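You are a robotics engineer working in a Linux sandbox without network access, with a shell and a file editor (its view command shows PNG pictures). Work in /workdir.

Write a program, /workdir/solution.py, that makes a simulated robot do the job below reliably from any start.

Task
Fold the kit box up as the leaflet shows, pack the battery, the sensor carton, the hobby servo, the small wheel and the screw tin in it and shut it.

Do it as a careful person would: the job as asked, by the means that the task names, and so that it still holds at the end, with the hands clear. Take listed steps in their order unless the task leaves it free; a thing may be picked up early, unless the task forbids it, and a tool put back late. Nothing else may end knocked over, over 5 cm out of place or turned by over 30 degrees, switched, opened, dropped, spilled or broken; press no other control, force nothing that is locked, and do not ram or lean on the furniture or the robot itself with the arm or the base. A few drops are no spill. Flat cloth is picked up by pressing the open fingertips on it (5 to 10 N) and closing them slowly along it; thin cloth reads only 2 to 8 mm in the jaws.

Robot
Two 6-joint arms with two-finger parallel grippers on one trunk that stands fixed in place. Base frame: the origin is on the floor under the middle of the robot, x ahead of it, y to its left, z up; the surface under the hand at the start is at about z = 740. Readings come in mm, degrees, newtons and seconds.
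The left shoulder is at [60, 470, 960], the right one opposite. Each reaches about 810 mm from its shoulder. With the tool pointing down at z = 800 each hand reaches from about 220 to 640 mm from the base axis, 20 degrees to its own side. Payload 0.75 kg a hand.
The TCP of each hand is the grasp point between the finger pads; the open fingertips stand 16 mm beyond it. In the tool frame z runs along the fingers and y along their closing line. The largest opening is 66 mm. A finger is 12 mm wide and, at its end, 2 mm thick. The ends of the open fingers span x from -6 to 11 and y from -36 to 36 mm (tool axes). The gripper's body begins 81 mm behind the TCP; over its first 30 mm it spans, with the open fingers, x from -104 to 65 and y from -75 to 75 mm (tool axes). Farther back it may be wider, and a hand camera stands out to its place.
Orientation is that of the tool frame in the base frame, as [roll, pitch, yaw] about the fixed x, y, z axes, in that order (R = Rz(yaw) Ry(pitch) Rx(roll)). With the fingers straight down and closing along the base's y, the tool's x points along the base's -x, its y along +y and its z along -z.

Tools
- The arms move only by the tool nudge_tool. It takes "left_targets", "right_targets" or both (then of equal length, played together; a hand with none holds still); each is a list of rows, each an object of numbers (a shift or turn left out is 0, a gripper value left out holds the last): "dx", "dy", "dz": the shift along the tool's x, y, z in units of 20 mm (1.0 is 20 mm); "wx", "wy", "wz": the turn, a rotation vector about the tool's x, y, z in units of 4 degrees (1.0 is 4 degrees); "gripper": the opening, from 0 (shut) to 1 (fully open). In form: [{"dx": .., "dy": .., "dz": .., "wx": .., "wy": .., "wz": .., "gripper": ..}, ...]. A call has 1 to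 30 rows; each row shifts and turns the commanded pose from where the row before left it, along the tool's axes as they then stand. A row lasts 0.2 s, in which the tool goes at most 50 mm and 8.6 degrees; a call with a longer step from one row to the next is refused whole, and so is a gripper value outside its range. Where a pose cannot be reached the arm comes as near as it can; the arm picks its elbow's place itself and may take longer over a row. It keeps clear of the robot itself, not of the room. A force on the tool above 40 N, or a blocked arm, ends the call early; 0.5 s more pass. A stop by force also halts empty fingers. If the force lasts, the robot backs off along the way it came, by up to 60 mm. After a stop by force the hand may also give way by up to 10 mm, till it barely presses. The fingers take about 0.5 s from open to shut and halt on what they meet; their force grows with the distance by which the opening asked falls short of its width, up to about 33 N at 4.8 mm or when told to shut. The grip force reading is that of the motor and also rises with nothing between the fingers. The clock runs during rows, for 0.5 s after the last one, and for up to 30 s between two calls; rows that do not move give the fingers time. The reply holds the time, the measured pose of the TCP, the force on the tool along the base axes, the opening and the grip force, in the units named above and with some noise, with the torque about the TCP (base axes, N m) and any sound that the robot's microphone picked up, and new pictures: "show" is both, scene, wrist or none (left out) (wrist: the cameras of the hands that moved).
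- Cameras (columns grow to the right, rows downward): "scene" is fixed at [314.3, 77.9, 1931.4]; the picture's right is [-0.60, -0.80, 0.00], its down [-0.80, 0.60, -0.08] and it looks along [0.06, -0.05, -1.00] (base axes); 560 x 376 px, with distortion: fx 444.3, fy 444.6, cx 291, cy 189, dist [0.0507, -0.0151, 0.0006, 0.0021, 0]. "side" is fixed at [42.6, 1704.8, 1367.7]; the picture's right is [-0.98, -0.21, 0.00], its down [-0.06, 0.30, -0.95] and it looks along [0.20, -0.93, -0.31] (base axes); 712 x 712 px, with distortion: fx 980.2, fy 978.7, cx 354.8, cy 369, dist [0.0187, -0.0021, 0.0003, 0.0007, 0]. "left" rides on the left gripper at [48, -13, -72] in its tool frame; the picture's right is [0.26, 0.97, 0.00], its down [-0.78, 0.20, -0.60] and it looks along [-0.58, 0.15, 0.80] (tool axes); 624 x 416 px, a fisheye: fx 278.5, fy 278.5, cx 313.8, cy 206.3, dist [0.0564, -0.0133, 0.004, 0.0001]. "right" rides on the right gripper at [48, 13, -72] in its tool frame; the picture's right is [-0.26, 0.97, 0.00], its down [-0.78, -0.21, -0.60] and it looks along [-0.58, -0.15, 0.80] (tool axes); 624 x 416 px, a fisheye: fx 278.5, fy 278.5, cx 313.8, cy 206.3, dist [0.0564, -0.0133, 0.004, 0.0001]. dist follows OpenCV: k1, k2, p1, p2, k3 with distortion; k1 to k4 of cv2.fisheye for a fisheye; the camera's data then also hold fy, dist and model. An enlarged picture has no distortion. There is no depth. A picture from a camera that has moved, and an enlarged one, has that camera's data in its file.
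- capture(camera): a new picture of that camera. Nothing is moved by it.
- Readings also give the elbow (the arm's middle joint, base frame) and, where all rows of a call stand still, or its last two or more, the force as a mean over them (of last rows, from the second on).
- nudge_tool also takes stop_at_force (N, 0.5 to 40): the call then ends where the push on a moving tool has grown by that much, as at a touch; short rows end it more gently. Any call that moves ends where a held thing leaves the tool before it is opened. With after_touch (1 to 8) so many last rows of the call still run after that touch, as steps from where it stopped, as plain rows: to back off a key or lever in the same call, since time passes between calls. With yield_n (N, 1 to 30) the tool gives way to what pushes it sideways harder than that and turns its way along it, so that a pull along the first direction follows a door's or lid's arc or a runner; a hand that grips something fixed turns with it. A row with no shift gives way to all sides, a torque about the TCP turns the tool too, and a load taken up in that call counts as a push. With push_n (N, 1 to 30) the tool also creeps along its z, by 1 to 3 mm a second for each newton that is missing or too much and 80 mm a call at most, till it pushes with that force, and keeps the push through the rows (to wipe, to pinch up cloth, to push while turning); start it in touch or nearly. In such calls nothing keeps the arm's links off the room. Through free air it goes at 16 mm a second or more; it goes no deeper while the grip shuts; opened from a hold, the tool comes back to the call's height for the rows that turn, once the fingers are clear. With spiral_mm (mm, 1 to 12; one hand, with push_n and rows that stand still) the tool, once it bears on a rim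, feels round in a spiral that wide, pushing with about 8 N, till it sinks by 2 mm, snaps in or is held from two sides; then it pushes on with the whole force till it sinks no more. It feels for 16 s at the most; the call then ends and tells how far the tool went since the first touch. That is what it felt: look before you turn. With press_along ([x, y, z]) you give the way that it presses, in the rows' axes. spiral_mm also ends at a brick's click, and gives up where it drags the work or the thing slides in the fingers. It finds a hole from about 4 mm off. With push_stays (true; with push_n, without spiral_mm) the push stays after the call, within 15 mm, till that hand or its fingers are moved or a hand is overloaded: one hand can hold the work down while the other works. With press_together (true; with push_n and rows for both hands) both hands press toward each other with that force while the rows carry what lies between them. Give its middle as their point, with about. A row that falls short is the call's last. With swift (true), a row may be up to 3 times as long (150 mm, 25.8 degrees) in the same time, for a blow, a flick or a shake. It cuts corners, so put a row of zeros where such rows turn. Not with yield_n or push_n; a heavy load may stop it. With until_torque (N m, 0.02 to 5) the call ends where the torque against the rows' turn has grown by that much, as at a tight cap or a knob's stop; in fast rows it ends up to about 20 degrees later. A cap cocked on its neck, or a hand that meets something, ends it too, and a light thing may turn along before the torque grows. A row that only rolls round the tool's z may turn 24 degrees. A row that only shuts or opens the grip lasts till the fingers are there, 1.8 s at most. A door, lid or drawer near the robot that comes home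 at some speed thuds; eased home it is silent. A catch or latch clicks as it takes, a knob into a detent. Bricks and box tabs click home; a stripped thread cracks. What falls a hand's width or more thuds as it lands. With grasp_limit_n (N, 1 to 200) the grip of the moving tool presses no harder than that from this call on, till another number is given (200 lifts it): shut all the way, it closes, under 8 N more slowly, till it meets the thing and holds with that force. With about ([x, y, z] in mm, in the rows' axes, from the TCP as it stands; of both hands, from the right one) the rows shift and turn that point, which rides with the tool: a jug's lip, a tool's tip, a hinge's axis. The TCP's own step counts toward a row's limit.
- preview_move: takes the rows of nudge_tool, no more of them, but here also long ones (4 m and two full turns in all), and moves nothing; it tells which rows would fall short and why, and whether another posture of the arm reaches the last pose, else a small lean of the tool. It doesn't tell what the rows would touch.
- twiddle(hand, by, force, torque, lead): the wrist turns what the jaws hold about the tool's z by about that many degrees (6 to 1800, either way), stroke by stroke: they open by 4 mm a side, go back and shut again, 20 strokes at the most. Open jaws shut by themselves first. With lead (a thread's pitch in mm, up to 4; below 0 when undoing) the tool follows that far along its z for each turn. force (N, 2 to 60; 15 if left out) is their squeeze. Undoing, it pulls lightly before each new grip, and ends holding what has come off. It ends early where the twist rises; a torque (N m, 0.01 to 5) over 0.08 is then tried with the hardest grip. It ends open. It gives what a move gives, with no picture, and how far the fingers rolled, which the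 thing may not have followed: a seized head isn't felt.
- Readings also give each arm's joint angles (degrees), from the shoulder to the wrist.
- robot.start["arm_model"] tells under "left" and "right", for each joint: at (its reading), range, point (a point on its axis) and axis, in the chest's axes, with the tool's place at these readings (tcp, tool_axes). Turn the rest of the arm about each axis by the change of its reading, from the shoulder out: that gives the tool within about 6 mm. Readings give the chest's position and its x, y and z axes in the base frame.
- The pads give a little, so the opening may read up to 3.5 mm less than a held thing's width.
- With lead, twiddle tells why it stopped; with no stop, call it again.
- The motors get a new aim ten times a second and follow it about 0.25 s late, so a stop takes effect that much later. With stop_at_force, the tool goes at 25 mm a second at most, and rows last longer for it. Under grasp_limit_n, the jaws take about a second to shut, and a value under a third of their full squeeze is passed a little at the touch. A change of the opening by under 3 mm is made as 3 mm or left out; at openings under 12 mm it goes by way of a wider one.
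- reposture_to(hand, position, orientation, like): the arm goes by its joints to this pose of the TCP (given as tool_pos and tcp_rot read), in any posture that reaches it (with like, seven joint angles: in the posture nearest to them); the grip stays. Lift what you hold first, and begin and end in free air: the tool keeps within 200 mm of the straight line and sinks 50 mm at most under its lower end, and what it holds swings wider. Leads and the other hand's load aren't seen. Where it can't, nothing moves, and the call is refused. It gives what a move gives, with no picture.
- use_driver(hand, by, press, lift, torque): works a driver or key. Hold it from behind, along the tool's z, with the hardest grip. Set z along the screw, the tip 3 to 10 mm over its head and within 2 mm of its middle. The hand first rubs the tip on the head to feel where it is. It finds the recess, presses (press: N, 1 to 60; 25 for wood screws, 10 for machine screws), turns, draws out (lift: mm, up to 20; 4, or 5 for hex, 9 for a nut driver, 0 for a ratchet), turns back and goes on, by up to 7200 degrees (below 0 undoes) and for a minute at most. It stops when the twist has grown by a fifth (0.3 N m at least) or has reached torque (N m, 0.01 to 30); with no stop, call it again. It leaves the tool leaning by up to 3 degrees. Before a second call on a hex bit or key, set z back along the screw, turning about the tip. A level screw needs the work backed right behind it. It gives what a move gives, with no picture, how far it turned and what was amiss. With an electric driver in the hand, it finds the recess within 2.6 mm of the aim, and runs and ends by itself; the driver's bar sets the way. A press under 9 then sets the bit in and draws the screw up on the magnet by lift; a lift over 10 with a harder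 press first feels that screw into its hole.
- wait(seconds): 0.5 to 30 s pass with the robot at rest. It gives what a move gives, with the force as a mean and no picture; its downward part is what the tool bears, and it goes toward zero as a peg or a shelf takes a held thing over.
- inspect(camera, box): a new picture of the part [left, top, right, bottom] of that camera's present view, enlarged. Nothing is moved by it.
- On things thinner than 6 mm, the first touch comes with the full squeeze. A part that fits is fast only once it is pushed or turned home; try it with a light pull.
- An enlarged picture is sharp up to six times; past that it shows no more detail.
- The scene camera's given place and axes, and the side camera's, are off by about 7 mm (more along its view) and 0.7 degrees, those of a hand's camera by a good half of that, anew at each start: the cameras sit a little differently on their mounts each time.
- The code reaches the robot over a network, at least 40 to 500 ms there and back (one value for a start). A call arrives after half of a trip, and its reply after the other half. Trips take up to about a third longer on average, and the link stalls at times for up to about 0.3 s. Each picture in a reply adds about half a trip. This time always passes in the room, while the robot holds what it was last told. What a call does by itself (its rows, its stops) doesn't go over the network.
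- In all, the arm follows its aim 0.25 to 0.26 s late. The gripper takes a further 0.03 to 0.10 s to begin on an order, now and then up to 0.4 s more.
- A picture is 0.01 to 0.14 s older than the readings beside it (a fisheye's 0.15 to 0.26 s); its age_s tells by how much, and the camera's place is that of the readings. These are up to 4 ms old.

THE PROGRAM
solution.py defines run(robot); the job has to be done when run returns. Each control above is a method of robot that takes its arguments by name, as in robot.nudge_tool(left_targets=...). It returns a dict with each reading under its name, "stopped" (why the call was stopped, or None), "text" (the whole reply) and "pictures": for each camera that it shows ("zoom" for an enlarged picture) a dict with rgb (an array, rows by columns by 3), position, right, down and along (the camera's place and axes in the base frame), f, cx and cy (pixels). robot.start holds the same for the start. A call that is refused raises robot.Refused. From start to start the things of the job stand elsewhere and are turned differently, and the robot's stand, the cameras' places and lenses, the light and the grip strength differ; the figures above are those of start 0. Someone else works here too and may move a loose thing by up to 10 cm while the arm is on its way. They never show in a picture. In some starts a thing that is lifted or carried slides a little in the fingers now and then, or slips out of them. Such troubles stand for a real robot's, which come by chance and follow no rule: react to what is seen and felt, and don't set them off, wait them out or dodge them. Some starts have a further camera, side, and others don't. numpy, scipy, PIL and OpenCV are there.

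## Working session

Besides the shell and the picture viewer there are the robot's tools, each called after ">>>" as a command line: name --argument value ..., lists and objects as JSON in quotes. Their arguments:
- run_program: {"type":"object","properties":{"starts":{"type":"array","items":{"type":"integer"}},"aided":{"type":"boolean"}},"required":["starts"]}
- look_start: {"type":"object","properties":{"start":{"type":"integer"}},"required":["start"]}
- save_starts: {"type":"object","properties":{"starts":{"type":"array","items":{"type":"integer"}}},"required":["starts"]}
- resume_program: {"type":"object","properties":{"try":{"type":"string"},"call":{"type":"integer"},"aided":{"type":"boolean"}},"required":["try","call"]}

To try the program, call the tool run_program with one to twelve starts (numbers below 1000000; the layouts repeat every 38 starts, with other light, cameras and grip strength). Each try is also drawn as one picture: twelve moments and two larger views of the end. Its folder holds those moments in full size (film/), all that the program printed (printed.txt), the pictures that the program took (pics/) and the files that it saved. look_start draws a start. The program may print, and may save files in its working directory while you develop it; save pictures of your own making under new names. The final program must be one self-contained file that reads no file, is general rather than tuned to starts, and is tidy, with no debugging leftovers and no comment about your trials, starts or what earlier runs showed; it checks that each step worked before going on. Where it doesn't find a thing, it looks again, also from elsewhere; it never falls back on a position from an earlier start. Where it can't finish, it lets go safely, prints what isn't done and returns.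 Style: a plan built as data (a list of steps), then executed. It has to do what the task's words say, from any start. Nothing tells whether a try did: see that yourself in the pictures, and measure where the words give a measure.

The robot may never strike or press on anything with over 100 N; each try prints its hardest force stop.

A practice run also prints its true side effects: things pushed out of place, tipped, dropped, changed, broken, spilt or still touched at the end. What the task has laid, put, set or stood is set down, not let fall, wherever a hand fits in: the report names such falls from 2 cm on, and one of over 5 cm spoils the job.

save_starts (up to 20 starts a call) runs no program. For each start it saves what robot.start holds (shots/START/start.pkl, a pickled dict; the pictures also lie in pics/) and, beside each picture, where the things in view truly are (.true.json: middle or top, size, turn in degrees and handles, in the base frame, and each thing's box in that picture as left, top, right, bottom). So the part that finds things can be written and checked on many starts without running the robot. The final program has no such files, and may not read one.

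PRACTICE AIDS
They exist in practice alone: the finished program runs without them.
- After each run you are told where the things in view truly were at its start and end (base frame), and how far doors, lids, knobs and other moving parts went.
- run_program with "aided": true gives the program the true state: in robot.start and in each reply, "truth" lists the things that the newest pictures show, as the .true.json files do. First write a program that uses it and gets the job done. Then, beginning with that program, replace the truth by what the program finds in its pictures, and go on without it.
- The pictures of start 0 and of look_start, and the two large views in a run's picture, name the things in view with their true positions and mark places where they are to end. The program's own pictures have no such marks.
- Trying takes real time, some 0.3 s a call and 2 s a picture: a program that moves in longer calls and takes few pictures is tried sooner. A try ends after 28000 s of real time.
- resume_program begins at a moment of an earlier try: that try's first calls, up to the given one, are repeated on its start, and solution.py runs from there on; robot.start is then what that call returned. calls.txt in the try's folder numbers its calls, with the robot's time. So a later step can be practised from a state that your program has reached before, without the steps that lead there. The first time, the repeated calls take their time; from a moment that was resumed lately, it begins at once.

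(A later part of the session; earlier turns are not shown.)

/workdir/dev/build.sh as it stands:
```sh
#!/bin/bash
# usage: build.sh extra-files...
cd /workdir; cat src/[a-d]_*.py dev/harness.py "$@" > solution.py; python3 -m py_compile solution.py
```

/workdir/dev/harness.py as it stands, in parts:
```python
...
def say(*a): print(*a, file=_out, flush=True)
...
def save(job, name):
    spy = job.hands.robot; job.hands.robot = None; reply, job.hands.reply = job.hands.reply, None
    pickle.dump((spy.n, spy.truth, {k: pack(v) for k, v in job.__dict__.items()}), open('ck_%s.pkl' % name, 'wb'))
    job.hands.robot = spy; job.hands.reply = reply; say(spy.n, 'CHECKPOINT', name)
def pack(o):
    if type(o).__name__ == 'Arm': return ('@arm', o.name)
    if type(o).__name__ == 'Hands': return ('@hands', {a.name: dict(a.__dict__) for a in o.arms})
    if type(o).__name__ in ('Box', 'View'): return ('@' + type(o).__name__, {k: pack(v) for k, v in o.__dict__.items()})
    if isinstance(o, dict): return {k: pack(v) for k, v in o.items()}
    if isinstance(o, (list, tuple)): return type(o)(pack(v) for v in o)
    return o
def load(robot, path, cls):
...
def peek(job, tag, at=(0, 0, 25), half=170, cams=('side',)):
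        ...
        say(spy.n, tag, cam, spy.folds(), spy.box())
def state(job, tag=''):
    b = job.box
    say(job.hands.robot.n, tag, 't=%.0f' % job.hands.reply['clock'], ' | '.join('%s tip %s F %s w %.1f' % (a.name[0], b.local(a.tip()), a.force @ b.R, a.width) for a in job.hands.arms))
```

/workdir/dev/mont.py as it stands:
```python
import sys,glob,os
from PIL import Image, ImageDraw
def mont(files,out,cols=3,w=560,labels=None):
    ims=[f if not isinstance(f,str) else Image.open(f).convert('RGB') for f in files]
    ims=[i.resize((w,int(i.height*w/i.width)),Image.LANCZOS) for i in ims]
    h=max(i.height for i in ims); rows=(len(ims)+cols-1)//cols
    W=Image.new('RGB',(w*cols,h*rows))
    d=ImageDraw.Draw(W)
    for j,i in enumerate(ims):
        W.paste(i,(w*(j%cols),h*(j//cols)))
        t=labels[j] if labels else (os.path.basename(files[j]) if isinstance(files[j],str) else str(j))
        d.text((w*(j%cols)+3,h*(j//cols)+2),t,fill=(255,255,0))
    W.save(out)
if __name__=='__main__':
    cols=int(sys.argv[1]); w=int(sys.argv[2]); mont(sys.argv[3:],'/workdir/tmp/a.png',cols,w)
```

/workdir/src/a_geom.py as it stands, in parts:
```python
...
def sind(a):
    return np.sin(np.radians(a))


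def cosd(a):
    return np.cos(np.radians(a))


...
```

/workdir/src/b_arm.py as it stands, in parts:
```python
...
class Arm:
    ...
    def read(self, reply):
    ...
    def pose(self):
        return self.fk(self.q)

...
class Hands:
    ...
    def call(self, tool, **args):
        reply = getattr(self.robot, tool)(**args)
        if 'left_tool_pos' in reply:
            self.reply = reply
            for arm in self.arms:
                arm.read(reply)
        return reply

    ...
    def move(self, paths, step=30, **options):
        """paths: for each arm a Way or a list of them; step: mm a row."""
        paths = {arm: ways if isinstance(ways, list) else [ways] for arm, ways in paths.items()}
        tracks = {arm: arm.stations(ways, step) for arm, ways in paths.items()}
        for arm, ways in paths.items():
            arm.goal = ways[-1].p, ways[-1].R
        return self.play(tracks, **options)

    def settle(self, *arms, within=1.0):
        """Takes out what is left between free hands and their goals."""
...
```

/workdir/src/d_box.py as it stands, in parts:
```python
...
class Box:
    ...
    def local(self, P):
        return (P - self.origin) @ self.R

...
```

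View /workdir/tmp/a.png

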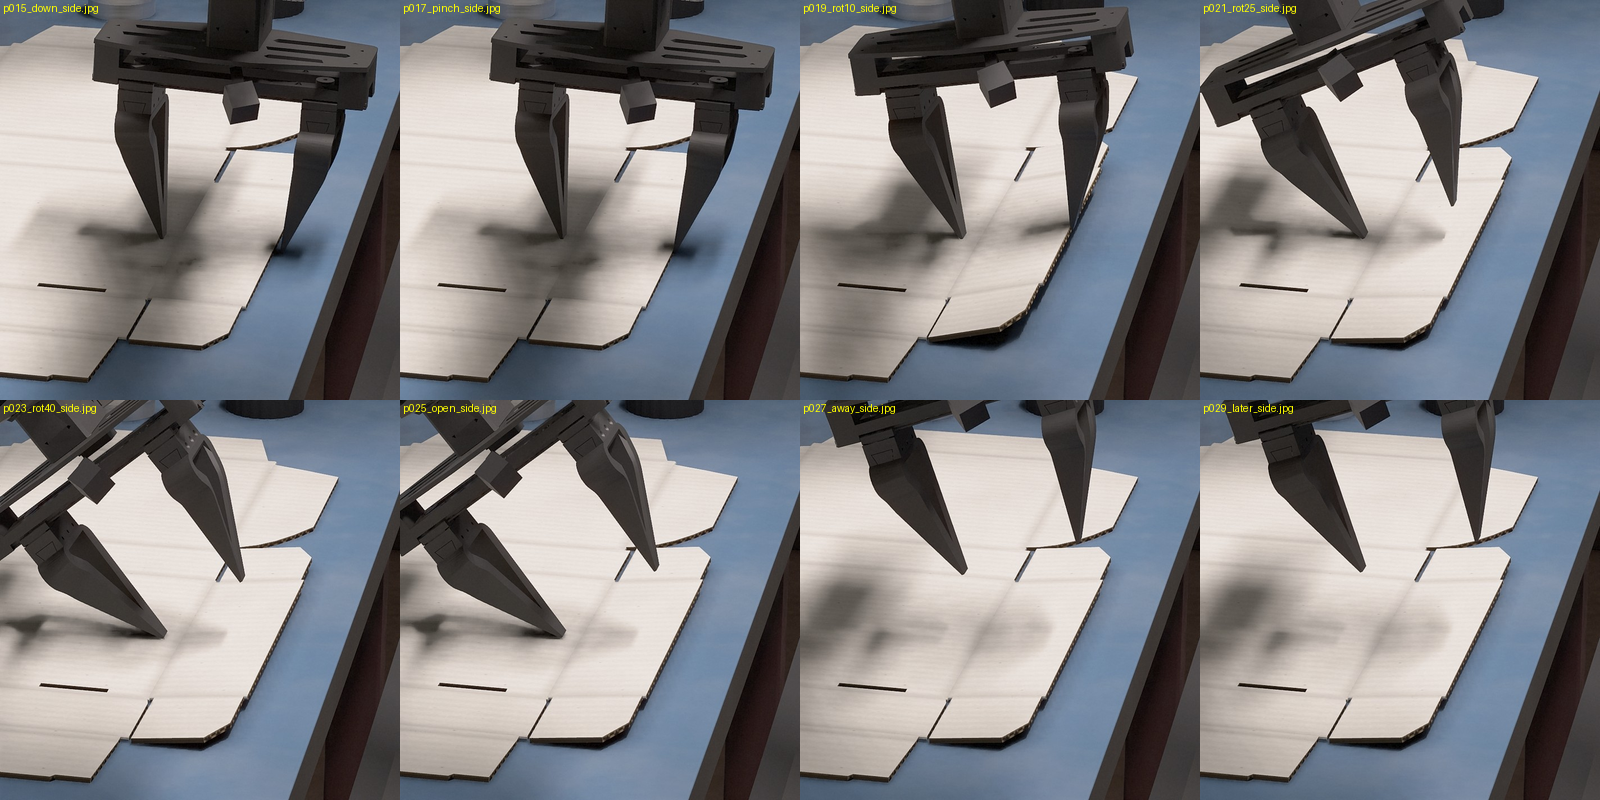

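```bash
cd /workdir; tail -3 runs/010_start0/calls.txt; ls -la runs/008_start0/ck_cal.pkl
python3 - <<'E'
s=open('/workdir/dev/harness.py').read()
s=s.replace("""    if type(o).__name__ in ('Box', 'View'): return ('@' + type(o).__name__, {k: pack(v) for k, v in o.__dict__.items()})""",
"""    if type(o).__name__ in ('Box', 'View'): return ('@' + type(o).__name__, {k: pack(v) for k, v in o.__dict__.items() if k not in ('rgb', 'red', 'blueness')})""")
s=s.replace("""job.hands.robot = spy; job.hands.reply = reply; say(spy.n, 'CHECKPOINT', name)""","""job.hands.robot = spy; job.hands.reply = reply""")
s=s.replace("""def state(job, tag=''):
    b = job.box
""","""def state(job, tag=''):
    b = job.box; save(job, str(job.hands.robot.n))
""")
open('/workdir/dev/harness.py','w').write(s)
E
cat > dev/e8.py <<'E'
def run(robot):
    job = load(robot, '008_start0/ck_cal.pkl', Job)
    H, box = job.hands, job.box; L, Rr = H.arms; B = box.R; P = box.point
    def Rl(a): return B @ aim(vec(sind(a), 0, -cosd(a)), vec(0, -1, 0))
    def o(a): R = Rl(a); return R[:, 1] * np.sign(R[:, 1] @ B[:, 0])
    def st(tag, pk=True):
        state(job, tag); p, R = L.pose(); d = R[:, 1] * np.sign(R[:, 1] @ B[:, 0]) * L.width / 2
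        say('    outer', box.local(p + d), 'inner', box.local(p - d), 'grip', H.reply['left_gripper_force'], 'T', H.reply['left_ft_torque'])
        if pk: peek(job, tag, (110, 0, 30), 110)
    def inner(z, a, w, **k): return Way(P(80.5, 0, z) + o(a) * w / 2, Rl(a), **k)
    def outer(x, z, a=-20, **k): return Way(P(x, -30, z) - o(a) * 33, Rl(a), **k)
    H.move({Rr: Way(P(0, 300, 150), Rr.pose()[1]), L: inner(20, -2, 66, grip=66)}); H.settle(L); st('hover', 0)
    H.move({L: [inner(6, -2, 66, step=5), inner(2.8, -2, 66, push=(0, 0, -8), dwell=1), inner(2.8, -2, 63, grip=50, push=(0, 0, -8), dwell=3),
                inner(2.8, 30, 60, push=(0, 0, -8), step=8)]}, step=3, grasp_limit_n=8); st('rot30', 0)
    H.move({L: [inner(2.8, 30, 66, grip=66, push=(0, 0, -8), dwell=1), inner(30, 10, 66, step=10), outer(152, 60, step=20)]}, step=4); st('open')
    Rh = B @ aim(vec(.3, -.3, -1), vec(0, -1, 0))
    H.move({Rr: [Way(P(0, 30, 80), Rh, 0), Way(P(0, 30, 8), Rh), Way(P(0, 30, 2.8), Rh, push=(0, 0, -8), step=3)], L: [outer(152, 4)]}, step=20); st('hold')
    H.move({L: [outer(138, 4), outer(125, 20), outer(120, 30)]}, step=5); st('x120')
    for x in (105, 93, 83, 73, 63):
        H.move({L: outer(x, 32 - max(0, 93 - x) * .3, -10 if x > 90 else 0, dwell=1)}, step=5); st('x%d' % x)
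        H.move({L: outer(min(148, x + 35), 32, -10 if x > 90 else 0, dwell=1)}, step=10); st('rel%d' % x)
    H.call('wait', seconds=30); st('later')
E
dev/build.sh dev/job0.py dev/e8.py
```

```text
27 44.1 s inspect
28 54.8 s wait
29 54.9 s inspect
-rw-r--r-- 1 agent agent 14359726 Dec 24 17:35 runs/008_start0/ck_cal.pkl
```

>>> resume_program --try "008_start0" --call 8 --aided true

```text
start 0: the program ran to its end; ended at 97 s after 32 calls; force stops 0; side effects: kit box is still touched; picture: runs/011_start0/film.png
truly, at the start (base frame, mm): kit box middle [410.0, 48.0, 741.0], turned 179.0 degrees; battery middle [540.0, 304.0, 749.0], turned 128.0 degrees; kit box inside top [410.0, 46.0, 743.0], turned 179.0 degrees; sensor carton middle [483.0, 406.0, 750.0], turned -41.0 degrees; hobby servo middle [301.0, 436.0, 750.0], turned 20.0 degrees; small wheel middle [341.0, -412.0, 750.0], turned 125.0 degrees; screw tin middle [435.0, -381.0, 750.0], turned 57.0 degrees; kit box right back ear middle [289.0, -72.0, 741.0], turned to 0.0 degrees (shut 90.0, open 0.0); kit box back wall middle [407.0, -76.0, 741.0], turned to -0.0 degrees (shut 90.0, open 0.0); kit box right lid wing middle [296.0, -194.0, 741.0], turned to 0.0 degrees (shut 90.0, open 0.0); kit box lid middle [404.0, -194.0, 741.0], turned to 0.0 degrees (shut 90.0, open 0.0); kit box right side middle [292.0, 51.0, 741.0], turned to 0.0 degrees (shut 90.0, open 0.0); kit box wall top middle [414.0, 201.0, 741.0], turned to -0.0 degrees (shut 90.0, open 0.0); kit box front wall middle [413.0, 171.0, 741.0], turned to -0.0 degrees (shut 90.0, open 0.0); kit box inner wall middle [415.0, 230.0, 741.0], turned to -0.0 degrees (shut 90.0, open 0.0); kit box right front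 ear middle [295.0, 173.0, 741.0], turned to -0.0 degrees (shut 90.0, open 0.0)
truly, at the end (base frame, mm): kit box middle [422.0, 44.0, 741.0], turned 178.0 degrees; battery middle [540.0, 304.0, 749.0], turned 128.0 degrees; kit box inside top [422.0, 42.0, 743.0], turned 178.0 degrees; sensor carton middle [483.0, 406.0, 750.0], turned -41.0 degrees; hobby servo middle [301.0, 436.0, 750.0], turned 20.0 degrees; small wheel middle [341.0, -412.0, 750.0], turned 125.0 degrees; screw tin middle [435.0, -381.0, 750.0], turned 57.0 degrees; kit box right side middle [305.0, 49.0, 747.0], turned to 12.7 degrees (shut 90.0, open 0.0); kit box back wall middle [417.0, -79.0, 741.0], turned to 0.0 degrees (shut 90.0, open 0.0); kit box right front ear middle [310.0, 172.0, 747.0], turned to -0.0 degrees (shut 90.0, open 0.0); kit box left side middle [540.0, 39.0, 742.0], turned to 0.2 degrees (shut 90.0, open 0.0); kit box front wall middle [428.0, 167.0, 742.0], turned to 0.0 degrees (shut 90.0, open 0.0); kit box left back ear middle [535.0, -83.0, 742.0], turned to 0.3 degrees (shut 90.0, open 0.0); kit box right back ear middle [300.0, -73.0, 747.0], turned to 0.0 degrees (shut 90.0, open 0.0); kit box wall top middle [429.0, 197.0, 742.0], turned to -0.0 degrees (shut 90.0, open 0.0); kit box inner wall middle [430.0, 227.0, 742.0], turned to -0.0 degrees (shut 90.0, open 0.0)
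truly, parts that move: kit box right back ear turns from 90 (shut) to 0 (open) degrees: 0 at the start, 0 to 0 on the way, 0 at the end; kit box back wall turns from 90 (shut) to 0 (open) degrees: -0 at the start, -0 to -0 on the way, 0 at the end; kit box right lid wing turns from 90 (shut) to 0 (open) degrees: 0 at the start, 0 to 0 on the way, 0 at the end; kit box lid turns from 90 (shut) to 0 (open) degrees: 0 at the start, 0 to 0 on the way, -0 at the end; kit box right side turns from 90 (shut) to 0 (open) degrees: 0 at the start, 0 to 34.6 on the way, 12.7 at the end; kit box wall top turns from 90 (shut) to 0 (open) degrees: -0 at the start, -0 to -0 on the way, -0 at the end; kit box front wall turns from 90 (shut) to 0 (open) degrees: -0 at the start, -0 to 0.1 on the way, 0 at the end; kit box inner wall turns from 90 (shut) to 0 (open) degrees: -0 at the start, -0 to -0 on the way, -0 at the end
```

```bash
cd /workdir; cat runs/011_start0/out.txt | cut -c1-150; python3 dev/mont.py 5 320 $(ls runs/011_start0/p0*.jpg | head -15)
```

```text
11 hover t=27 l tip [113.9  -0.6  19.3] F [ 1.4 -2.8  1.5] w 65.9 | r tip [  1.1 301.8 148.4] F [-1.6 -2.2 -0.1] w 65.9
    outer [146.8  -0.7  18.2] inner [80.9 -0.5 20.4] grip 0.0 T [-0.03, 0.0, -0.02]
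12 rot30 t=32 l tip [104.7  -1.   16.9] F [ 0.6 -2.3  8.4] w 51.0 | r tip [  1.3 302.2 149. ] F [-1.2 -0.8  0.7] w 65.9
    outer [126.8  -0.9  29.7] inner [82.7 -1.   4.1] grip 0.1 T [-0.04, -0.26, 0.0]
13 open t=35 l tip [121.5 -29.6  71.8] F [-2.4  2.5 -0.5] w 65.9 | r tip [  1.3 302.4 149.3] F [-0.7 -1.8 -0.1] w 65.9
    outer [152.5 -29.5  60.7] inner [ 90.5 -29.8  83. ] grip 0.1 T [0.06, 0.04, 0.04]
14 open side Rside=7 box [410.0, 48.0, 741.0] 179.0
15 hold t=40 l tip [121.5 -29.3  15.8] F [-0.6 -0.   0.9] w 65.9 | r tip [-0.5 29.8  3.6] F [ 1.8  3.5 12.7] w 0.0
    outer [152.4 -29.3   4.5] inner [ 90.5 -29.4  27.1] grip 0.1 T [0.06, 0.03, 0.06]
16 hold side Rside=7 box [410.0, 48.0, 741.0] 179.0
17 x120 t=43 l tip [101.4 -29.9  33.3] F [ 4.6 -1.1 -5.5] w 65.9 | r tip [-3.5 29.7  3.5] F [ 0.6  1.2 12.5] w 0.0
    outer [132.5 -30.7  22.6] inner [ 70.2 -29.2  44. ] grip 0.4 T [-0.02, -0.02, -0.06]
18 x120 side Rside=29 box [414.0, 49.0, 741.0] 178.0
19 x105 t=45 l tip [ 89.2 -26.6  33.5] F [ 8.  -6.2 -0.6] w 65.9 | r tip [-11.   33.9   3.4] F [-2.9  1.8 11.9] w 0.0
    outer [121.7 -27.5  28.3] inner [ 56.6 -25.6  38.6] grip 0.3 T [0.03, 0.05, -0.08]
20 x105 side Rside=35 box [422.0, 44.0, 741.0] 178.0
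21 rel105 t=47 l tip [107.6 -30.   37.9] F [-2.2  2.7 -2. ] w 65.9 | r tip [-11.1  33.9   3.5] F [-0.8  2.4 12.4] w 0.0
    outer [140.1 -30.   32.2] inner [ 75.2 -30.   43.7] grip 0.1 T [0.07, -0.01, 0.07]
22 rel105 side Rside=13 box [422.0, 44.0, 741.0] 178.0
23 x93 t=50 l tip [ 61.5 -29.7  38.2] F [ 1.5 -2.9  1.8] w 65.9 | r tip [-11.1  33.9   3.5] F [-1.7  1.8 12.2] w 0.0
    outer [ 94.  -29.7  32.6] inner [ 29.1 -29.8  43.8] grip 0.0 T [-0.06, -0.06, -0.03]
24 x93 side Rside=13 box [422.0, 44.0, 741.0] 178.0
25 rel93 t=51 l tip [ 95.2 -29.9  38. ] F [-3.1  3.1 -1.3] w 65.9 | r tip [-11.1  33.8   3.5] F [-0.5  3.1 11.7] w 0.0
    outer [127.6 -29.7  32.3] inner [ 62.7 -30.   43.7] grip 0.0 T [0.1, 0.07, 0.03]
26 rel93 side Rside=13 box [422.0, 44.0, 741.0] 178.0
27 x83 t=54 l tip [ 50.4 -29.7  30.3] F [ 2.6 -2.4  0.5] w 65.9 | r tip [-11.1  33.8   3.5] F [-2.1  3.2 13.2] w 0.0
    outer [ 83.3 -29.8  30.2] inner [ 17.4 -29.6  30.4] grip 0.0 T [-0.08, -0.08, 0.0]
28 x83 side Rside=13 box [422.0, 44.0, 741.0] 178.0
29 rel83 t=56 l tip [ 85.1 -30.1  32.1] F [-2.6  3.4 -0.9] w 65.9 | r tip [-11.   33.8   3.5] F [-1.9  3.2 11.6] w 0.0
    outer [118.  -30.1  32.1] inner [ 52.1 -30.1  32. ] grip 0.1 T [0.06, 0.07, -0.02]
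30 rel83 side Rside=13 box [422.0, 44.0, 741.0] 178.0
31 x73 t=59 l tip [ 40.2 -30.6  27.5] F [ 2.3 -3.1  1. ] w 65.9 | r tip [-11.   33.8   3.5] F [-1.8  3.4 12.5] w 0.0
    outer [ 73.2 -30.7  27.6] inner [  7.3 -30.4  27.4] grip 0.1 T [-0.04, -0.04, 0.01]
32 x73 side Rside=13 box [422.0, 44.0, 741.0] 178.0
33 rel73 t=61 l tip [ 75.1 -30.   32.8] F [-3.3  3.4 -1.5] w 65.9 | r tip [-11.   33.8   3.5] F [-0.5  3.  11.8] w 0.0
    outer [108.  -30.1  33. ] inner [ 42.1 -29.9  32.6] grip 0.0 T [0.05, 0.06, 0.01]
34 rel73 side Rside=13 box [422.0, 44.0, 741.0] 178.0
35 x63 t=64 l tip [ 30.6 -29.8  24.7] F [ 2.8 -2.7  0. ] w 65.9 | r tip [-11.   33.7   3.5] F [-1.   2.5 11.8] w 0.0
    outer [ 63.6 -29.7  24.8] inner [ -2.3 -29.8  24.7] grip 0.1 T [-0.05, -0.02, -0.01]
36 x63 side Rside=13 box [422.0, 44.0, 741.0] 178.0
37 rel63 t=66 l tip [ 64.6 -30.4  32.4] F [-2.7  3.7 -1.2] w 65.9 | r tip [-11.   33.7   3.5] F [-1.   1.7 11.8] w 0.0
    outer [ 97.6 -30.2  32.6] inner [ 31.7 -30.5  32.3] grip 0.1 T [0.05, 0.02, 0.04]
38 rel63 side Rside=13 box [422.0, 44.0, 741.0] 178.0
39 later t=96 l tip [ 65.2 -30.1  36.4] F [-1.4  1.8 -1.1] w 65.9 | r tip [-10.9  33.5   3.4] F [-1.5  2.  12. ] w 0.0
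    outer [ 98.2 -30.   36.4] inner [ 32.3 -30.1  36.5] grip 0.0 T [-0.01, 0.02, 0.03]
40 later side Rside=13 box [422.0, 44.0, 741.0] 178.0
```

View /workdir/tmp/a.png

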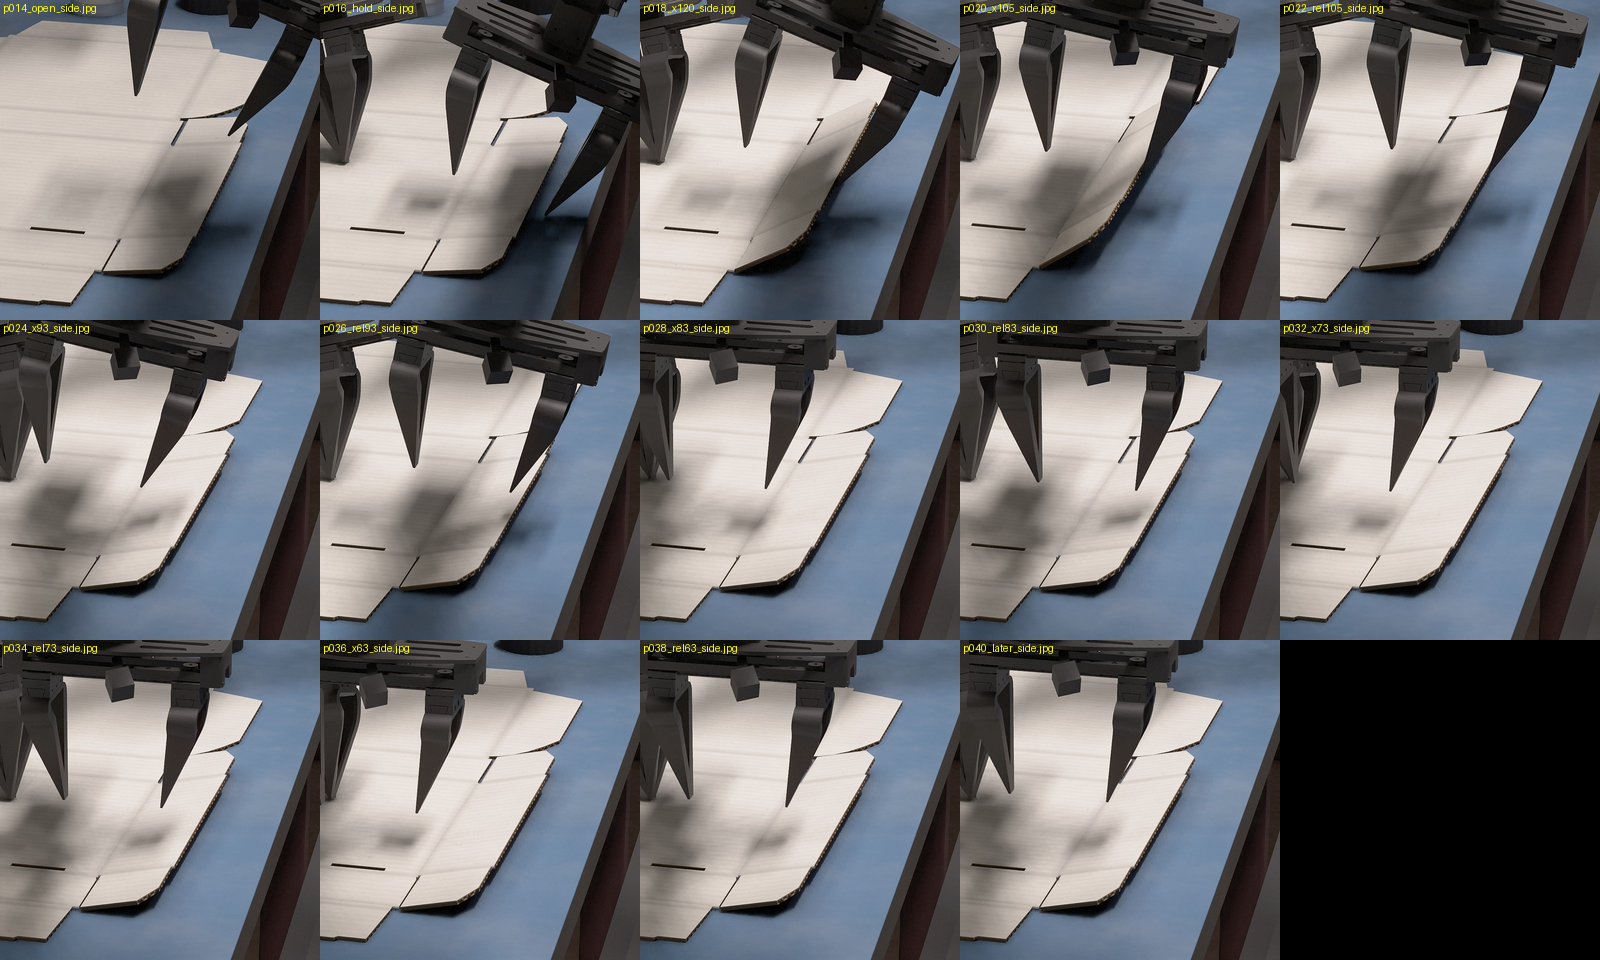

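```bash
cd /workdir; cat > dev/e9.py <<'E'
def run(robot):
    job = load(robot, '011_start0/ck_15.pkl', Job)
    H, box = job.hands, job.box; L, Rr = H.arms; B = box.R; P = box.point
    def Rl(a): return B @ aim(vec(sind(a), 0, -cosd(a)), vec(0, -1, 0))
    def o(a): R = Rl(a); return R[:, 1] * np.sign(R[:, 1] @ B[:, 0])
    def st(tag, pk=True):
        state(job, tag); p, R = L.pose(); d = R[:, 1] * np.sign(R[:, 1] @ B[:, 0]) * L.width / 2
        say('    outer', box.local(p + d), 'T', H.reply['left_ft_torque'])
        if pk: peek(job, tag, (90, 0, 30), 110)
    def outer(x, z, a=-35, **k): return Way(P(x, -30, z) - o(a) * 33, Rl(a), **k)
    def arc(t, h=5, pre=1.5, **k):
        c = vec(SIDE + (51.7 - pre) * cosd(t) + 1.4 * sind(t), 1.4 + (51.7 - pre) * sind(t) - 1.4 * cosd(t))
        f = max(t, 55)
        c -= h * vec(cosd(f), sind(f))
        return outer(*c, push=B @ vec(-sind(t), 0, cosd(t)) * 2, **k)
    Rh = B @ aim(vec(.3, -.5, -1), vec(0, -1, 0))
    H.move({Rr: [Way(P(0, 30, 25), Rh, 0), Way(P(25, 60, 20), Rh), Way(P(25, 60, 2.8), Rh, push=(0, 0, -12), step=4)], L: [outer(150, 10), outer(150, 2.5, step=3)]}, step=10); st('hold')
    H.move({L: [outer(140, 2.5), arc(8)] + [arc(t) for t in range(15, 61, 5)]}, step=4); st('a60')
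    H.move({L: [arc(t) for t in range(55, 29, -5)] + [arc(25, 12, -12)]}, step=6); st('rel60')
    last = 35
    for top in (90, 110, 130, 150):
        H.move({L: [arc(last - 10, 14, 0)] + [arc(t, 14, 0) for t in range(last, top + 1, 5)]}, step=6); st('a%d' % top)
        last = max(35, top - 70)
        H.move({L: [arc(t, 14, 0) for t in range(top - 5, last - 11, -5)]}, step=8); st('rel%d' % top)
    H.call('wait', seconds=20); st('later')
E
dev/build.sh dev/job0.py dev/e9.py
```

```text
(no output)
```

>>> resume_program --try "011_start0" --call 15 --aided true

```text
start 0: the program ran to its end; ended at 102 s after 24 calls; force stops 0; side effects: none; picture: runs/012_start0/film.png
truly, at the start (base frame, mm): kit box middle [410.0, 48.0, 741.0], turned 179.0 degrees; battery middle [540.0, 304.0, 749.0], turned 128.0 degrees; kit box inside top [410.0, 46.0, 743.0], turned 179.0 degrees; sensor carton middle [483.0, 406.0, 750.0], turned -41.0 degrees; hobby servo middle [301.0, 436.0, 750.0], turned 20.0 degrees; small wheel middle [341.0, -412.0, 750.0], turned 125.0 degrees; screw tin middle [435.0, -381.0, 750.0], turned 57.0 degrees; kit box right back ear middle [289.0, -72.0, 741.0], turned to 0.0 degrees (shut 90.0, open 0.0); kit box back wall middle [407.0, -76.0, 741.0], turned to -0.0 degrees (shut 90.0, open 0.0); kit box right lid wing middle [296.0, -194.0, 741.0], turned to 0.0 degrees (shut 90.0, open 0.0); kit box lid middle [404.0, -194.0, 741.0], turned to 0.0 degrees (shut 90.0, open 0.0); kit box right side middle [292.0, 51.0, 741.0], turned to 0.0 degrees (shut 90.0, open 0.0); kit box wall top middle [414.0, 201.0, 741.0], turned to -0.0 degrees (shut 90.0, open 0.0); kit box front wall middle [413.0, 171.0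, 741.0], turned to -0.0 degrees (shut 90.0, open 0.0); kit box inner wall middle [415.0, 230.0, 741.0], turned to -0.0 degrees (shut 90.0, open 0.0); kit box right front ear middle [295.0, 173.0, 741.0], turned to -0.0 degrees (shut 90.0, open 0.0)
truly, at the end (base frame, mm): kit box middle [410.0, 49.0, 741.0], turned 178.0 degrees; battery middle [540.0, 304.0, 749.0], turned 128.0 degrees; kit box inside top [410.0, 47.0, 743.0], turned 178.0 degrees; sensor carton middle [483.0, 406.0, 750.0], turned -41.0 degrees; hobby servo middle [301.0, 436.0, 750.0], turned 20.0 degrees; small wheel middle [341.0, -412.0, 750.0], turned 125.0 degrees; screw tin middle [435.0, -381.0, 750.0], turned 57.0 degrees; kit box right side middle [292.0, 52.0, 744.0], turned to 6.0 degrees (shut 90.0, open 0.0); kit box back wall middle [407.0, -75.0, 741.0], turned to 0.0 degrees (shut 90.0, open 0.0); kit box right front ear middle [296.0, 174.0, 744.0], turned to -0.0 degrees (shut 90.0, open 0.0); kit box left side middle [528.0, 45.0, 742.0], turned to 0.0 degrees (shut 90.0, open 0.0); kit box front wall middle [414.0, 172.0, 742.0], turned to 0.1 degrees (shut 90.0, open 0.0); kit box left back ear middle [525.0, -77.0, 742.0], turned to 0.3 degrees (shut 90.0, open 0.0); kit box right back ear middle [289.0, -71.0, 744.0], turned to 0.0 degrees (shut 90.0, open 0.0); kit box wall top middle [415.0, 202.0, 742.0], turned to -0.0 degrees (shut 90.0, open 0.0); kit box inner wall middle [416.0, 231.0, 742.0], turned to -0.0 degrees (shut 90.0, open 0.0)
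truly, parts that move: kit box right back ear turns from 90 (shut) to 0 (open) degrees: 0 at the start, 0 to 0 on the way, 0 at the end; kit box back wall turns from 90 (shut) to 0 (open) degrees: -0 at the start, -0 to 0.1 on the way, 0 at the end; kit box right lid wing turns from 90 (shut) to 0 (open) degrees: 0 at the start, 0 to 0 on the way, 0 at the end; kit box lid turns from 90 (shut) to 0 (open) degrees: 0 at the start, 0 to 0 on the way, -0 at the end; kit box right side turns from 90 (shut) to 0 (open) degrees: 0 at the start, 0 to 7.3 on the way, 6 at the end; kit box wall top turns from 90 (shut) to 0 (open) degrees: -0 at the start, -0 to -0 on the way, -0 at the end; kit box front wall turns from 90 (shut) to 0 (open) degrees: -0 at the start, -0 to 0.1 on the way, 0.1 at the end; kit box inner wall turns from 90 (shut) to 0 (open) degrees: -0 at the start, -0 to -0 on the way, -0 at the end
```

```bash
cd /workdir; cat runs/012_start0/out.txt | cut -c1-150; python3 dev/mont.py 4 400 $(ls runs/012_start0/p0*.jpg | head -15)
```

```text
16 !! {'left hand out of reach, approached as far as the arm can': "row 2 (row 2: the arm would meet the robot's body; short by 4.0 mm and 4.0 degrees
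16 hold t=41 l tip [119.4 -30.8  20.7] F [-2.   3.2 -2. ] w 65.9 | r tip [ 1.3 31.6 13.8] F [-3.9 -4.6 -2. ] w 0.0
    outer [149.1 -30.3   6.4] T [0.1, 0.1, 0.11]
17 hold side Rside=7 box [409.0, 48.0, 742.0] 179.0
18 !! {'left hand out of reach, approached as far as the arm can': "row 1 (row 1: the arm would meet the robot's body; short by 8.0 mm and 2.0 degrees
18 a60 t=42 l tip [119.4 -30.9  20.8] F [-2.1  2.9 -2.2] w 65.9 | r tip [ 1.7 31.7 13.7] F [-4.6 -3.9 -1.3] w 0.0
    outer [149.  -30.4   6.5] T [0.05, 0.0, 0.15]
19 a60 side Rside=7 box [409.0, 48.0, 742.0] 179.0
20 !! {'left hand out of reach, approached as far as the arm can': "row 15 (row 15: the arm would meet the robot's body; short by 5.0 mm and 0.0 degre
20 rel60 t=46 l tip [108.4 -28.5  46.6] F [-1.1 -0.6  1.6] w 65.9 | r tip [ 1.4 31.6 14.9] F [-3.7 -3.  -1.8] w 0.0
    outer [135.3 -28.6  27.6] T [0.05, 0.0, 0.07]
21 rel60 side Rside=7 box [409.0, 48.0, 742.0] 179.0
22 a90 t=50 l tip [ 65.6 -35.3  50.7] F [ 0.8 -2.6  0.6] w 65.9 | r tip [ 1.2 31.4 15.7] F [-4.1 -3.2 -2. ] w 0.0
    outer [ 92.6 -35.4  31.8] T [0.03, 0.02, 0.04]
23 a90 side Rside=6 box [411.0, 48.0, 741.0] 178.0
24 rel90 t=54 l tip [101.9 -33.1  26.5] F [-0.5  0.8  3. ] w 65.9 | r tip [ 0.9 31.2 16.5] F [-2.3 -1.9 -1.7] w 0.0
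    outer [128.9 -33.2   7.5] T [0.09, 0.0, 0.08]
25 rel90 side Rside=3 box [411.0, 48.0, 742.0] 178.0
26 a110 t=58 l tip [ 52.8 -35.2  48.7] F [ 1.4 -2.3  1.2] w 65.9 | r tip [ 0.8 31.2 17.3] F [-1.8 -3.3 -1.1] w 0.0
    outer [ 79.8 -35.2  29.9] T [0.08, 0.0, 0.05]
27 a110 side Rside=6 box [410.0, 48.0, 741.0] 178.0
28 rel110 t=62 l tip [101.1 -32.9  29.4] F [0.1 1.  1.4] w 65.9 | r tip [ 0.3 31.1 18.4] F [-1.6 -1.8 -0.8] w 0.0
    outer [128.1 -32.9  10.4] T [0.04, -0.05, 0.02]
29 rel110 side Rside=6 box [410.0, 48.0, 741.0] 178.0
30 a130 t=67 l tip [ 41.7 -35.4  41.2] F [ 1.6 -1.8  1.6] w 65.9 | r tip [ 0.1 30.9 19.1] F [-1.7 -1.4 -0.6] w 0.0
    outer [ 68.8 -35.5  22.4] T [0.06, -0.01, 0.06]
31 a130 side Rside=6 box [410.0, 49.0, 741.0] 178.0
32 rel130 t=71 l tip [ 88.8 -34.   42.6] F [-0.6  0.6  1.7] w 65.9 | r tip [ 0.3 30.7 19.9] F [ 0.3 -2.3 -1.5] w 0.0
    outer [115.7 -34.   23.7] T [0.03, -0.03, 0.07]
33 rel130 side Rside=6 box [410.0, 49.0, 741.0] 178.0
34 a150 t=76 l tip [ 35.4 -35.3  30.6] F [ 1.6 -2.2  1.1] w 65.9 | r tip [-0.3 30.6 20.5] F [-1.6 -1.8 -0.5] w 0.0
    outer [ 62.5 -35.6  11.8] T [0.03, 0.03, 0.08]
35 a150 side Rside=6 box [410.0, 49.0, 741.0] 178.0
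36 rel150 t=81 l tip [ 77.2 -35.2  48.5] F [-2.4  2.  -1.7] w 65.9 | r tip [-0.4 30.5 21. ] F [-0.7 -1.1 -0.4] w 0.0
    outer [104.2 -35.2  29.7] T [-0.06, 0.08, -0.04]
37 rel150 side Rside=6 box [410.0, 49.0, 741.0] 178.0
38 later t=101 l tip [ 77.6 -36.   51.1] F [-0.9  1.9 -1.4] w 65.9 | r tip [-0.7 30.3 22.5] F [-0.9 -0.8 -0.4] w 0.0
    outer [104.6 -36.1  32.2] T [-0.01, 0.05, -0.04]
39 later side Rside=6 box [410.0, 49.0, 741.0] 178.0
```

View /workdir/tmp/a.png

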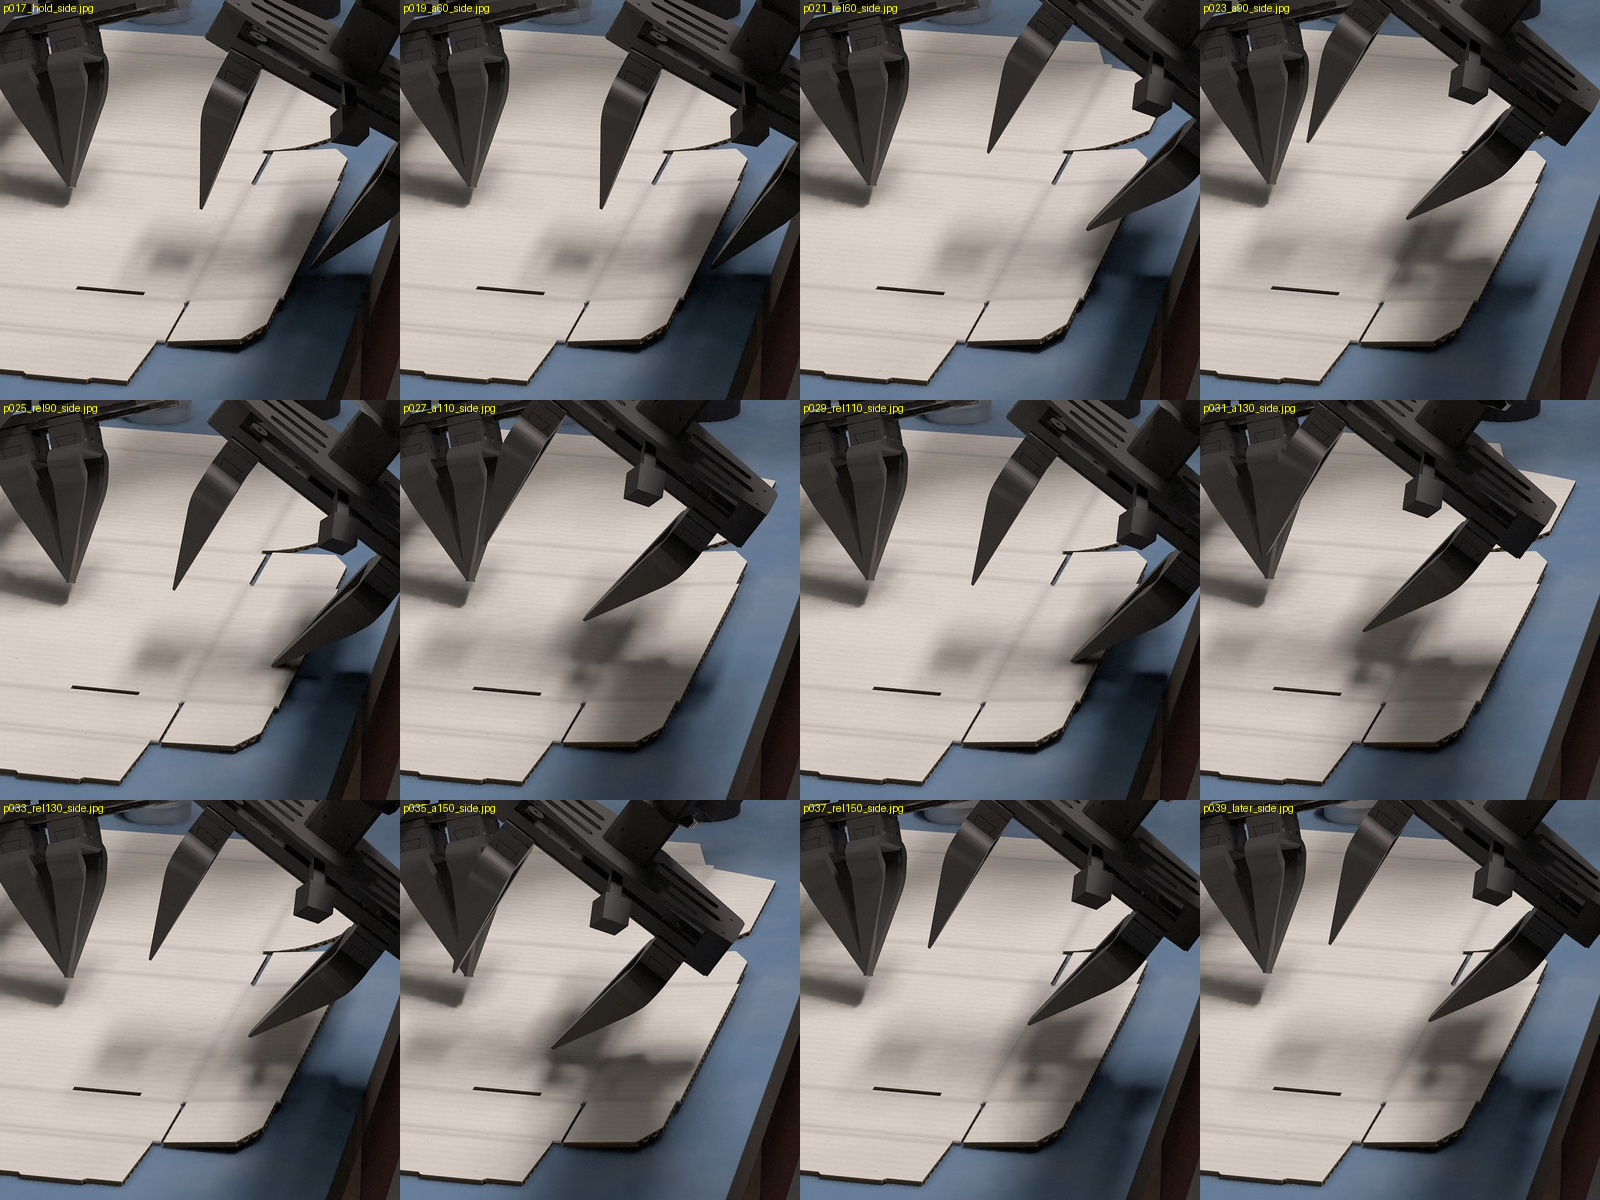

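```bash
cd /workdir; sed -i 's/a=-35, \*\*k/a=-20, **k/; s/f = max(t, 55)/f = max(t, 70)/' dev/e9.py; dev/build.sh dev/job0.py dev/e9.py
```

```text
(no output)
```

>>> resume_program --try "011_start0" --call 15 --aided true

```text
start 0: the program ran to its end; ended at 107 s after 24 calls; force stops 0; side effects: kit box is still touched; kit box right side is still touched; picture: runs/013_start0/film.png
truly, at the start (base frame, mm): kit box middle [410.0, 48.0, 741.0], turned 179.0 degrees; battery middle [540.0, 304.0, 749.0], turned 128.0 degrees; kit box inside top [410.0, 46.0, 743.0], turned 179.0 degrees; sensor carton middle [483.0, 406.0, 750.0], turned -41.0 degrees; hobby servo middle [301.0, 436.0, 750.0], turned 20.0 degrees; small wheel middle [341.0, -412.0, 750.0], turned 125.0 degrees; screw tin middle [435.0, -381.0, 750.0], turned 57.0 degrees; kit box right back ear middle [289.0, -72.0, 741.0], turned to 0.0 degrees (shut 90.0, open 0.0); kit box back wall middle [407.0, -76.0, 741.0], turned to -0.0 degrees (shut 90.0, open 0.0); kit box right lid wing middle [296.0, -194.0, 741.0], turned to 0.0 degrees (shut 90.0, open 0.0); kit box lid middle [404.0, -194.0, 741.0], turned to 0.0 degrees (shut 90.0, open 0.0); kit box right side middle [292.0, 51.0, 741.0], turned to 0.0 degrees (shut 90.0, open 0.0); kit box wall top middle [414.0, 201.0, 741.0], turned to -0.0 degrees (shut 90.0, open 0.0); kit box front wall middle [413.0, 171.0, 741.0], turned to -0.0 degrees (shut 90.0, open 0.0); kit box inner wall middle [415.0, 230.0, 741.0], turned to -0.0 degrees (shut 90.0, open 0.0); kit box right front ear middle [295.0, 173.0, 741.0], turned to -0.0 degrees (shut 90.0, open 0.0)
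truly, at the end (base frame, mm): kit box middle [430.0, 45.0, 741.0], turned 172.0 degrees; battery middle [540.0, 304.0, 749.0], turned 128.0 degrees; kit box inside top [430.0, 43.0, 743.0], turned 172.0 degrees; sensor carton middle [483.0, 406.0, 750.0], turned -41.0 degrees; hobby servo middle [301.0, 436.0, 750.0], turned 20.0 degrees; small wheel middle [341.0, -412.0, 750.0], turned 125.0 degrees; screw tin middle [435.0, -381.0, 750.0], turned 57.0 degrees; kit box right side middle [322.0, 60.0, 762.0], turned to 49.8 degrees (shut 90.0, open 0.0); kit box back wall middle [413.0, -77.0, 741.0], turned to 0.1 degrees (shut 90.0, open 0.0); kit box right back ear middle [306.0, -61.0, 762.0], turned to 0.0 degrees (shut 90.0, open 0.0); kit box right front ear middle [340.0, 181.0, 762.0], turned to -0.0 degrees (shut 90.0, open 0.0); kit box left back ear middle [530.0, -93.0, 742.0], turned to 0.3 degrees (shut 90.0, open 0.0); kit box front wall middle [447.0, 167.0, 742.0], turned to 0.1 degrees (shut 90.0, open 0.0); kit box left side middle [547.0, 28.0, 742.0], turned to 0.1 degrees (shut 90.0, open 0.0); kit box lid middle [396.0, -194.0, 742.0], turned to -0.1 degrees (shut 90.0, open 0.0); kit box wall top middle [451.0, 196.0, 742.0], turned to -0.0 degrees (shut 90.0, open 0.0)
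truly, parts that move: kit box right back ear turns from 90 (shut) to 0 (open) degrees: 0 at the start, 0 to 0 on the way, 0 at the end; kit box back wall turns from 90 (shut) to 0 (open) degrees: -0 at the start, -0 to 0.2 on the way, 0.1 at the end; kit box right lid wing turns from 90 (shut) to 0 (open) degrees: 0 at the start, 0 to 0 on the way, 0 at the end; kit box lid turns from 90 (shut) to 0 (open) degrees: 0 at the start, -0.1 to 0 on the way, -0.1 at the end; kit box right side turns from 90 (shut) to 0 (open) degrees: 0 at the start, 0 to 81.6 on the way, 49.8 at the end; kit box wall top turns from 90 (shut) to 0 (open) degrees: -0 at the start, -0 to -0 on the way, -0 at the end; kit box front wall turns from 90 (shut) to 0 (open) degrees: -0 at the start, -0 to 0.2 on the way, 0.1 at the end; kit box inner wall turns from 90 (shut) to 0 (open) degrees: -0 at the start, -0 to -0 on the way, -0 at the end
```

```bash
cd /workdir; cat runs/013_start0/out.txt | cut -c1-150; python3 dev/mont.py 4 400 $(ls runs/013_start0/p0*.jpg | head -15)
```

```text
16 hold t=43 l tip [118.6 -28.4  13.7] F [ 1.1 -2.4  0.5] w 65.9 | r tip [26.7 61.2  4.3] F [ 5.8  7.6 20.8] w 0.0
    outer [149.6 -28.4   2.5] T [0.03, 0.04, 0.02]
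17 hold side Rside=7 box [410.0, 49.0, 741.0] 179.0
18 a60 t=49 l tip [ 93.6 -32.4  44. ] F [ 5.3 -3.9 -3.1] w 65.9 | r tip [22.9 59.4  4.2] F [ 1.2  3.4 17.7] w 0.0
    outer [124.8 -33.1  33.2] T [-0.02, 0.08, -0.14]
19 a60 side Rside=41 box [415.0, 50.0, 741.0] 178.0
20 rel60 t=52 l tip [111.5 -29.4  30.4] F [-0.9  0.9  0. ] w 65.9 | r tip [22.6 59.2  4.3] F [ 2.8  3.8 18.8] w 0.0
    outer [142.5 -29.2  19.1] T [0.05, 0.04, 0.07]
21 rel60 side Rside=18 box [416.0, 50.0, 741.0] 178.0
22 a90 t=56 l tip [ 72.1 -25.   49.5] F [ 7.4 -4.6  2.1] w 65.9 | r tip [18.2 61.3  4.6] F [ 0.2  2.4 17.8] w 0.0
    outer [103.2 -25.6  38.5] T [-0.02, 0.1, -0.06]
23 a90 side Rside=60 box [422.0, 47.0, 741.0] 176.0
24 rel90 t=59 l tip [ 99.8 -28.9  24.2] F [-1.2 -0.3  1.8] w 65.9 | r tip [18.2 61.1  4.6] F [ 0.8  3.  16.7] w 0.0
    outer [130.7 -28.6  12.7] T [0.06, 0.04, 0.05]
25 rel90 side Rside=28 box [422.0, 47.0, 741.0] 176.0
26 a110 t=64 l tip [ 60.5 -24.1  48.6] F [ 7.5 -3.9  2.4] w 65.9 | r tip [18.  61.   4.7] F [-1.1  1.5 16.7] w 0.0
    outer [ 91.5 -24.8  37.6] T [0.04, 0.16, -0.07]
27 a110 side Rside=70 box [422.0, 47.0, 741.0] 176.0
28 rel110 t=68 l tip [ 97.8 -29.   27.9] F [-0.7  1.4  1.5] w 65.9 | r tip [18.  60.7  4.8] F [ 0.2  2.1 17.5] w 0.0
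    outer [128.7 -28.7  16.4] T [0.07, 0.05, 0.02]
29 rel110 side Rside=35 box [423.0, 47.0, 741.0] 176.0
30 a130 t=73 l tip [ 52.3 -21.8  41.3] F [ 9.3 -4.   3.3] w 65.9 | r tip [17.6 60.6  4.6] F [-1.2  1.4 14.9] w 0.0
    outer [ 83.4 -22.7  30.4] T [0.13, 0.28, -0.05]
31 a130 side Rside=81 box [423.0, 47.0, 741.0] 176.0
32 rel130 t=77 l tip [ 85.2 -30.   39.8] F [-1.6  1.  -0.1] w 65.9 | r tip [16.7 60.3  4.7] F [-0.5  0.4 15.2] w 0.0
    outer [116.1 -29.8  28.5] T [0.09, 0.01, 0.05]
33 rel130 side Rside=41 box [424.0, 47.0, 741.0] 175.0
34 a150 t=82 l tip [ 47.1 -19.4  31.9] F [ 8.9 -3.7  5.7] w 65.9 | r tip [16.3 60.4  4.5] F [-2.1  0.4 14.4] w 0.0
    outer [ 78.2 -20.6  21. ] T [0.15, 0.34, -0.04]
35 a150 side Rside=82 box [425.0, 47.0, 741.0] 175.0
36 rel150 t=86 l tip [ 70.1 -31.4  47.9] F [-2.3  3.1 -1.1] w 65.9 | r tip [14.5 60.9  4.6] F [-2.1  0.1 16.2] w 0.0
    outer [101.1 -31.1  36.7] T [0.1, 0.04, 0.01]
37 rel150 side Rside=50 box [430.0, 45.0, 741.0] 172.0
38 later t=107 l tip [ 71.4 -31.2  50.2] F [-0.8  2.  -1.7] w 65.9 | r tip [14.6 60.9  4.6] F [-2.1  0.3 15.4] w 0.0
    outer [102.4 -30.9  39. ] T [0.01, -0.02, 0.0]
39 later side Rside=50 box [430.0, 45.0, 741.0] 172.0
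```

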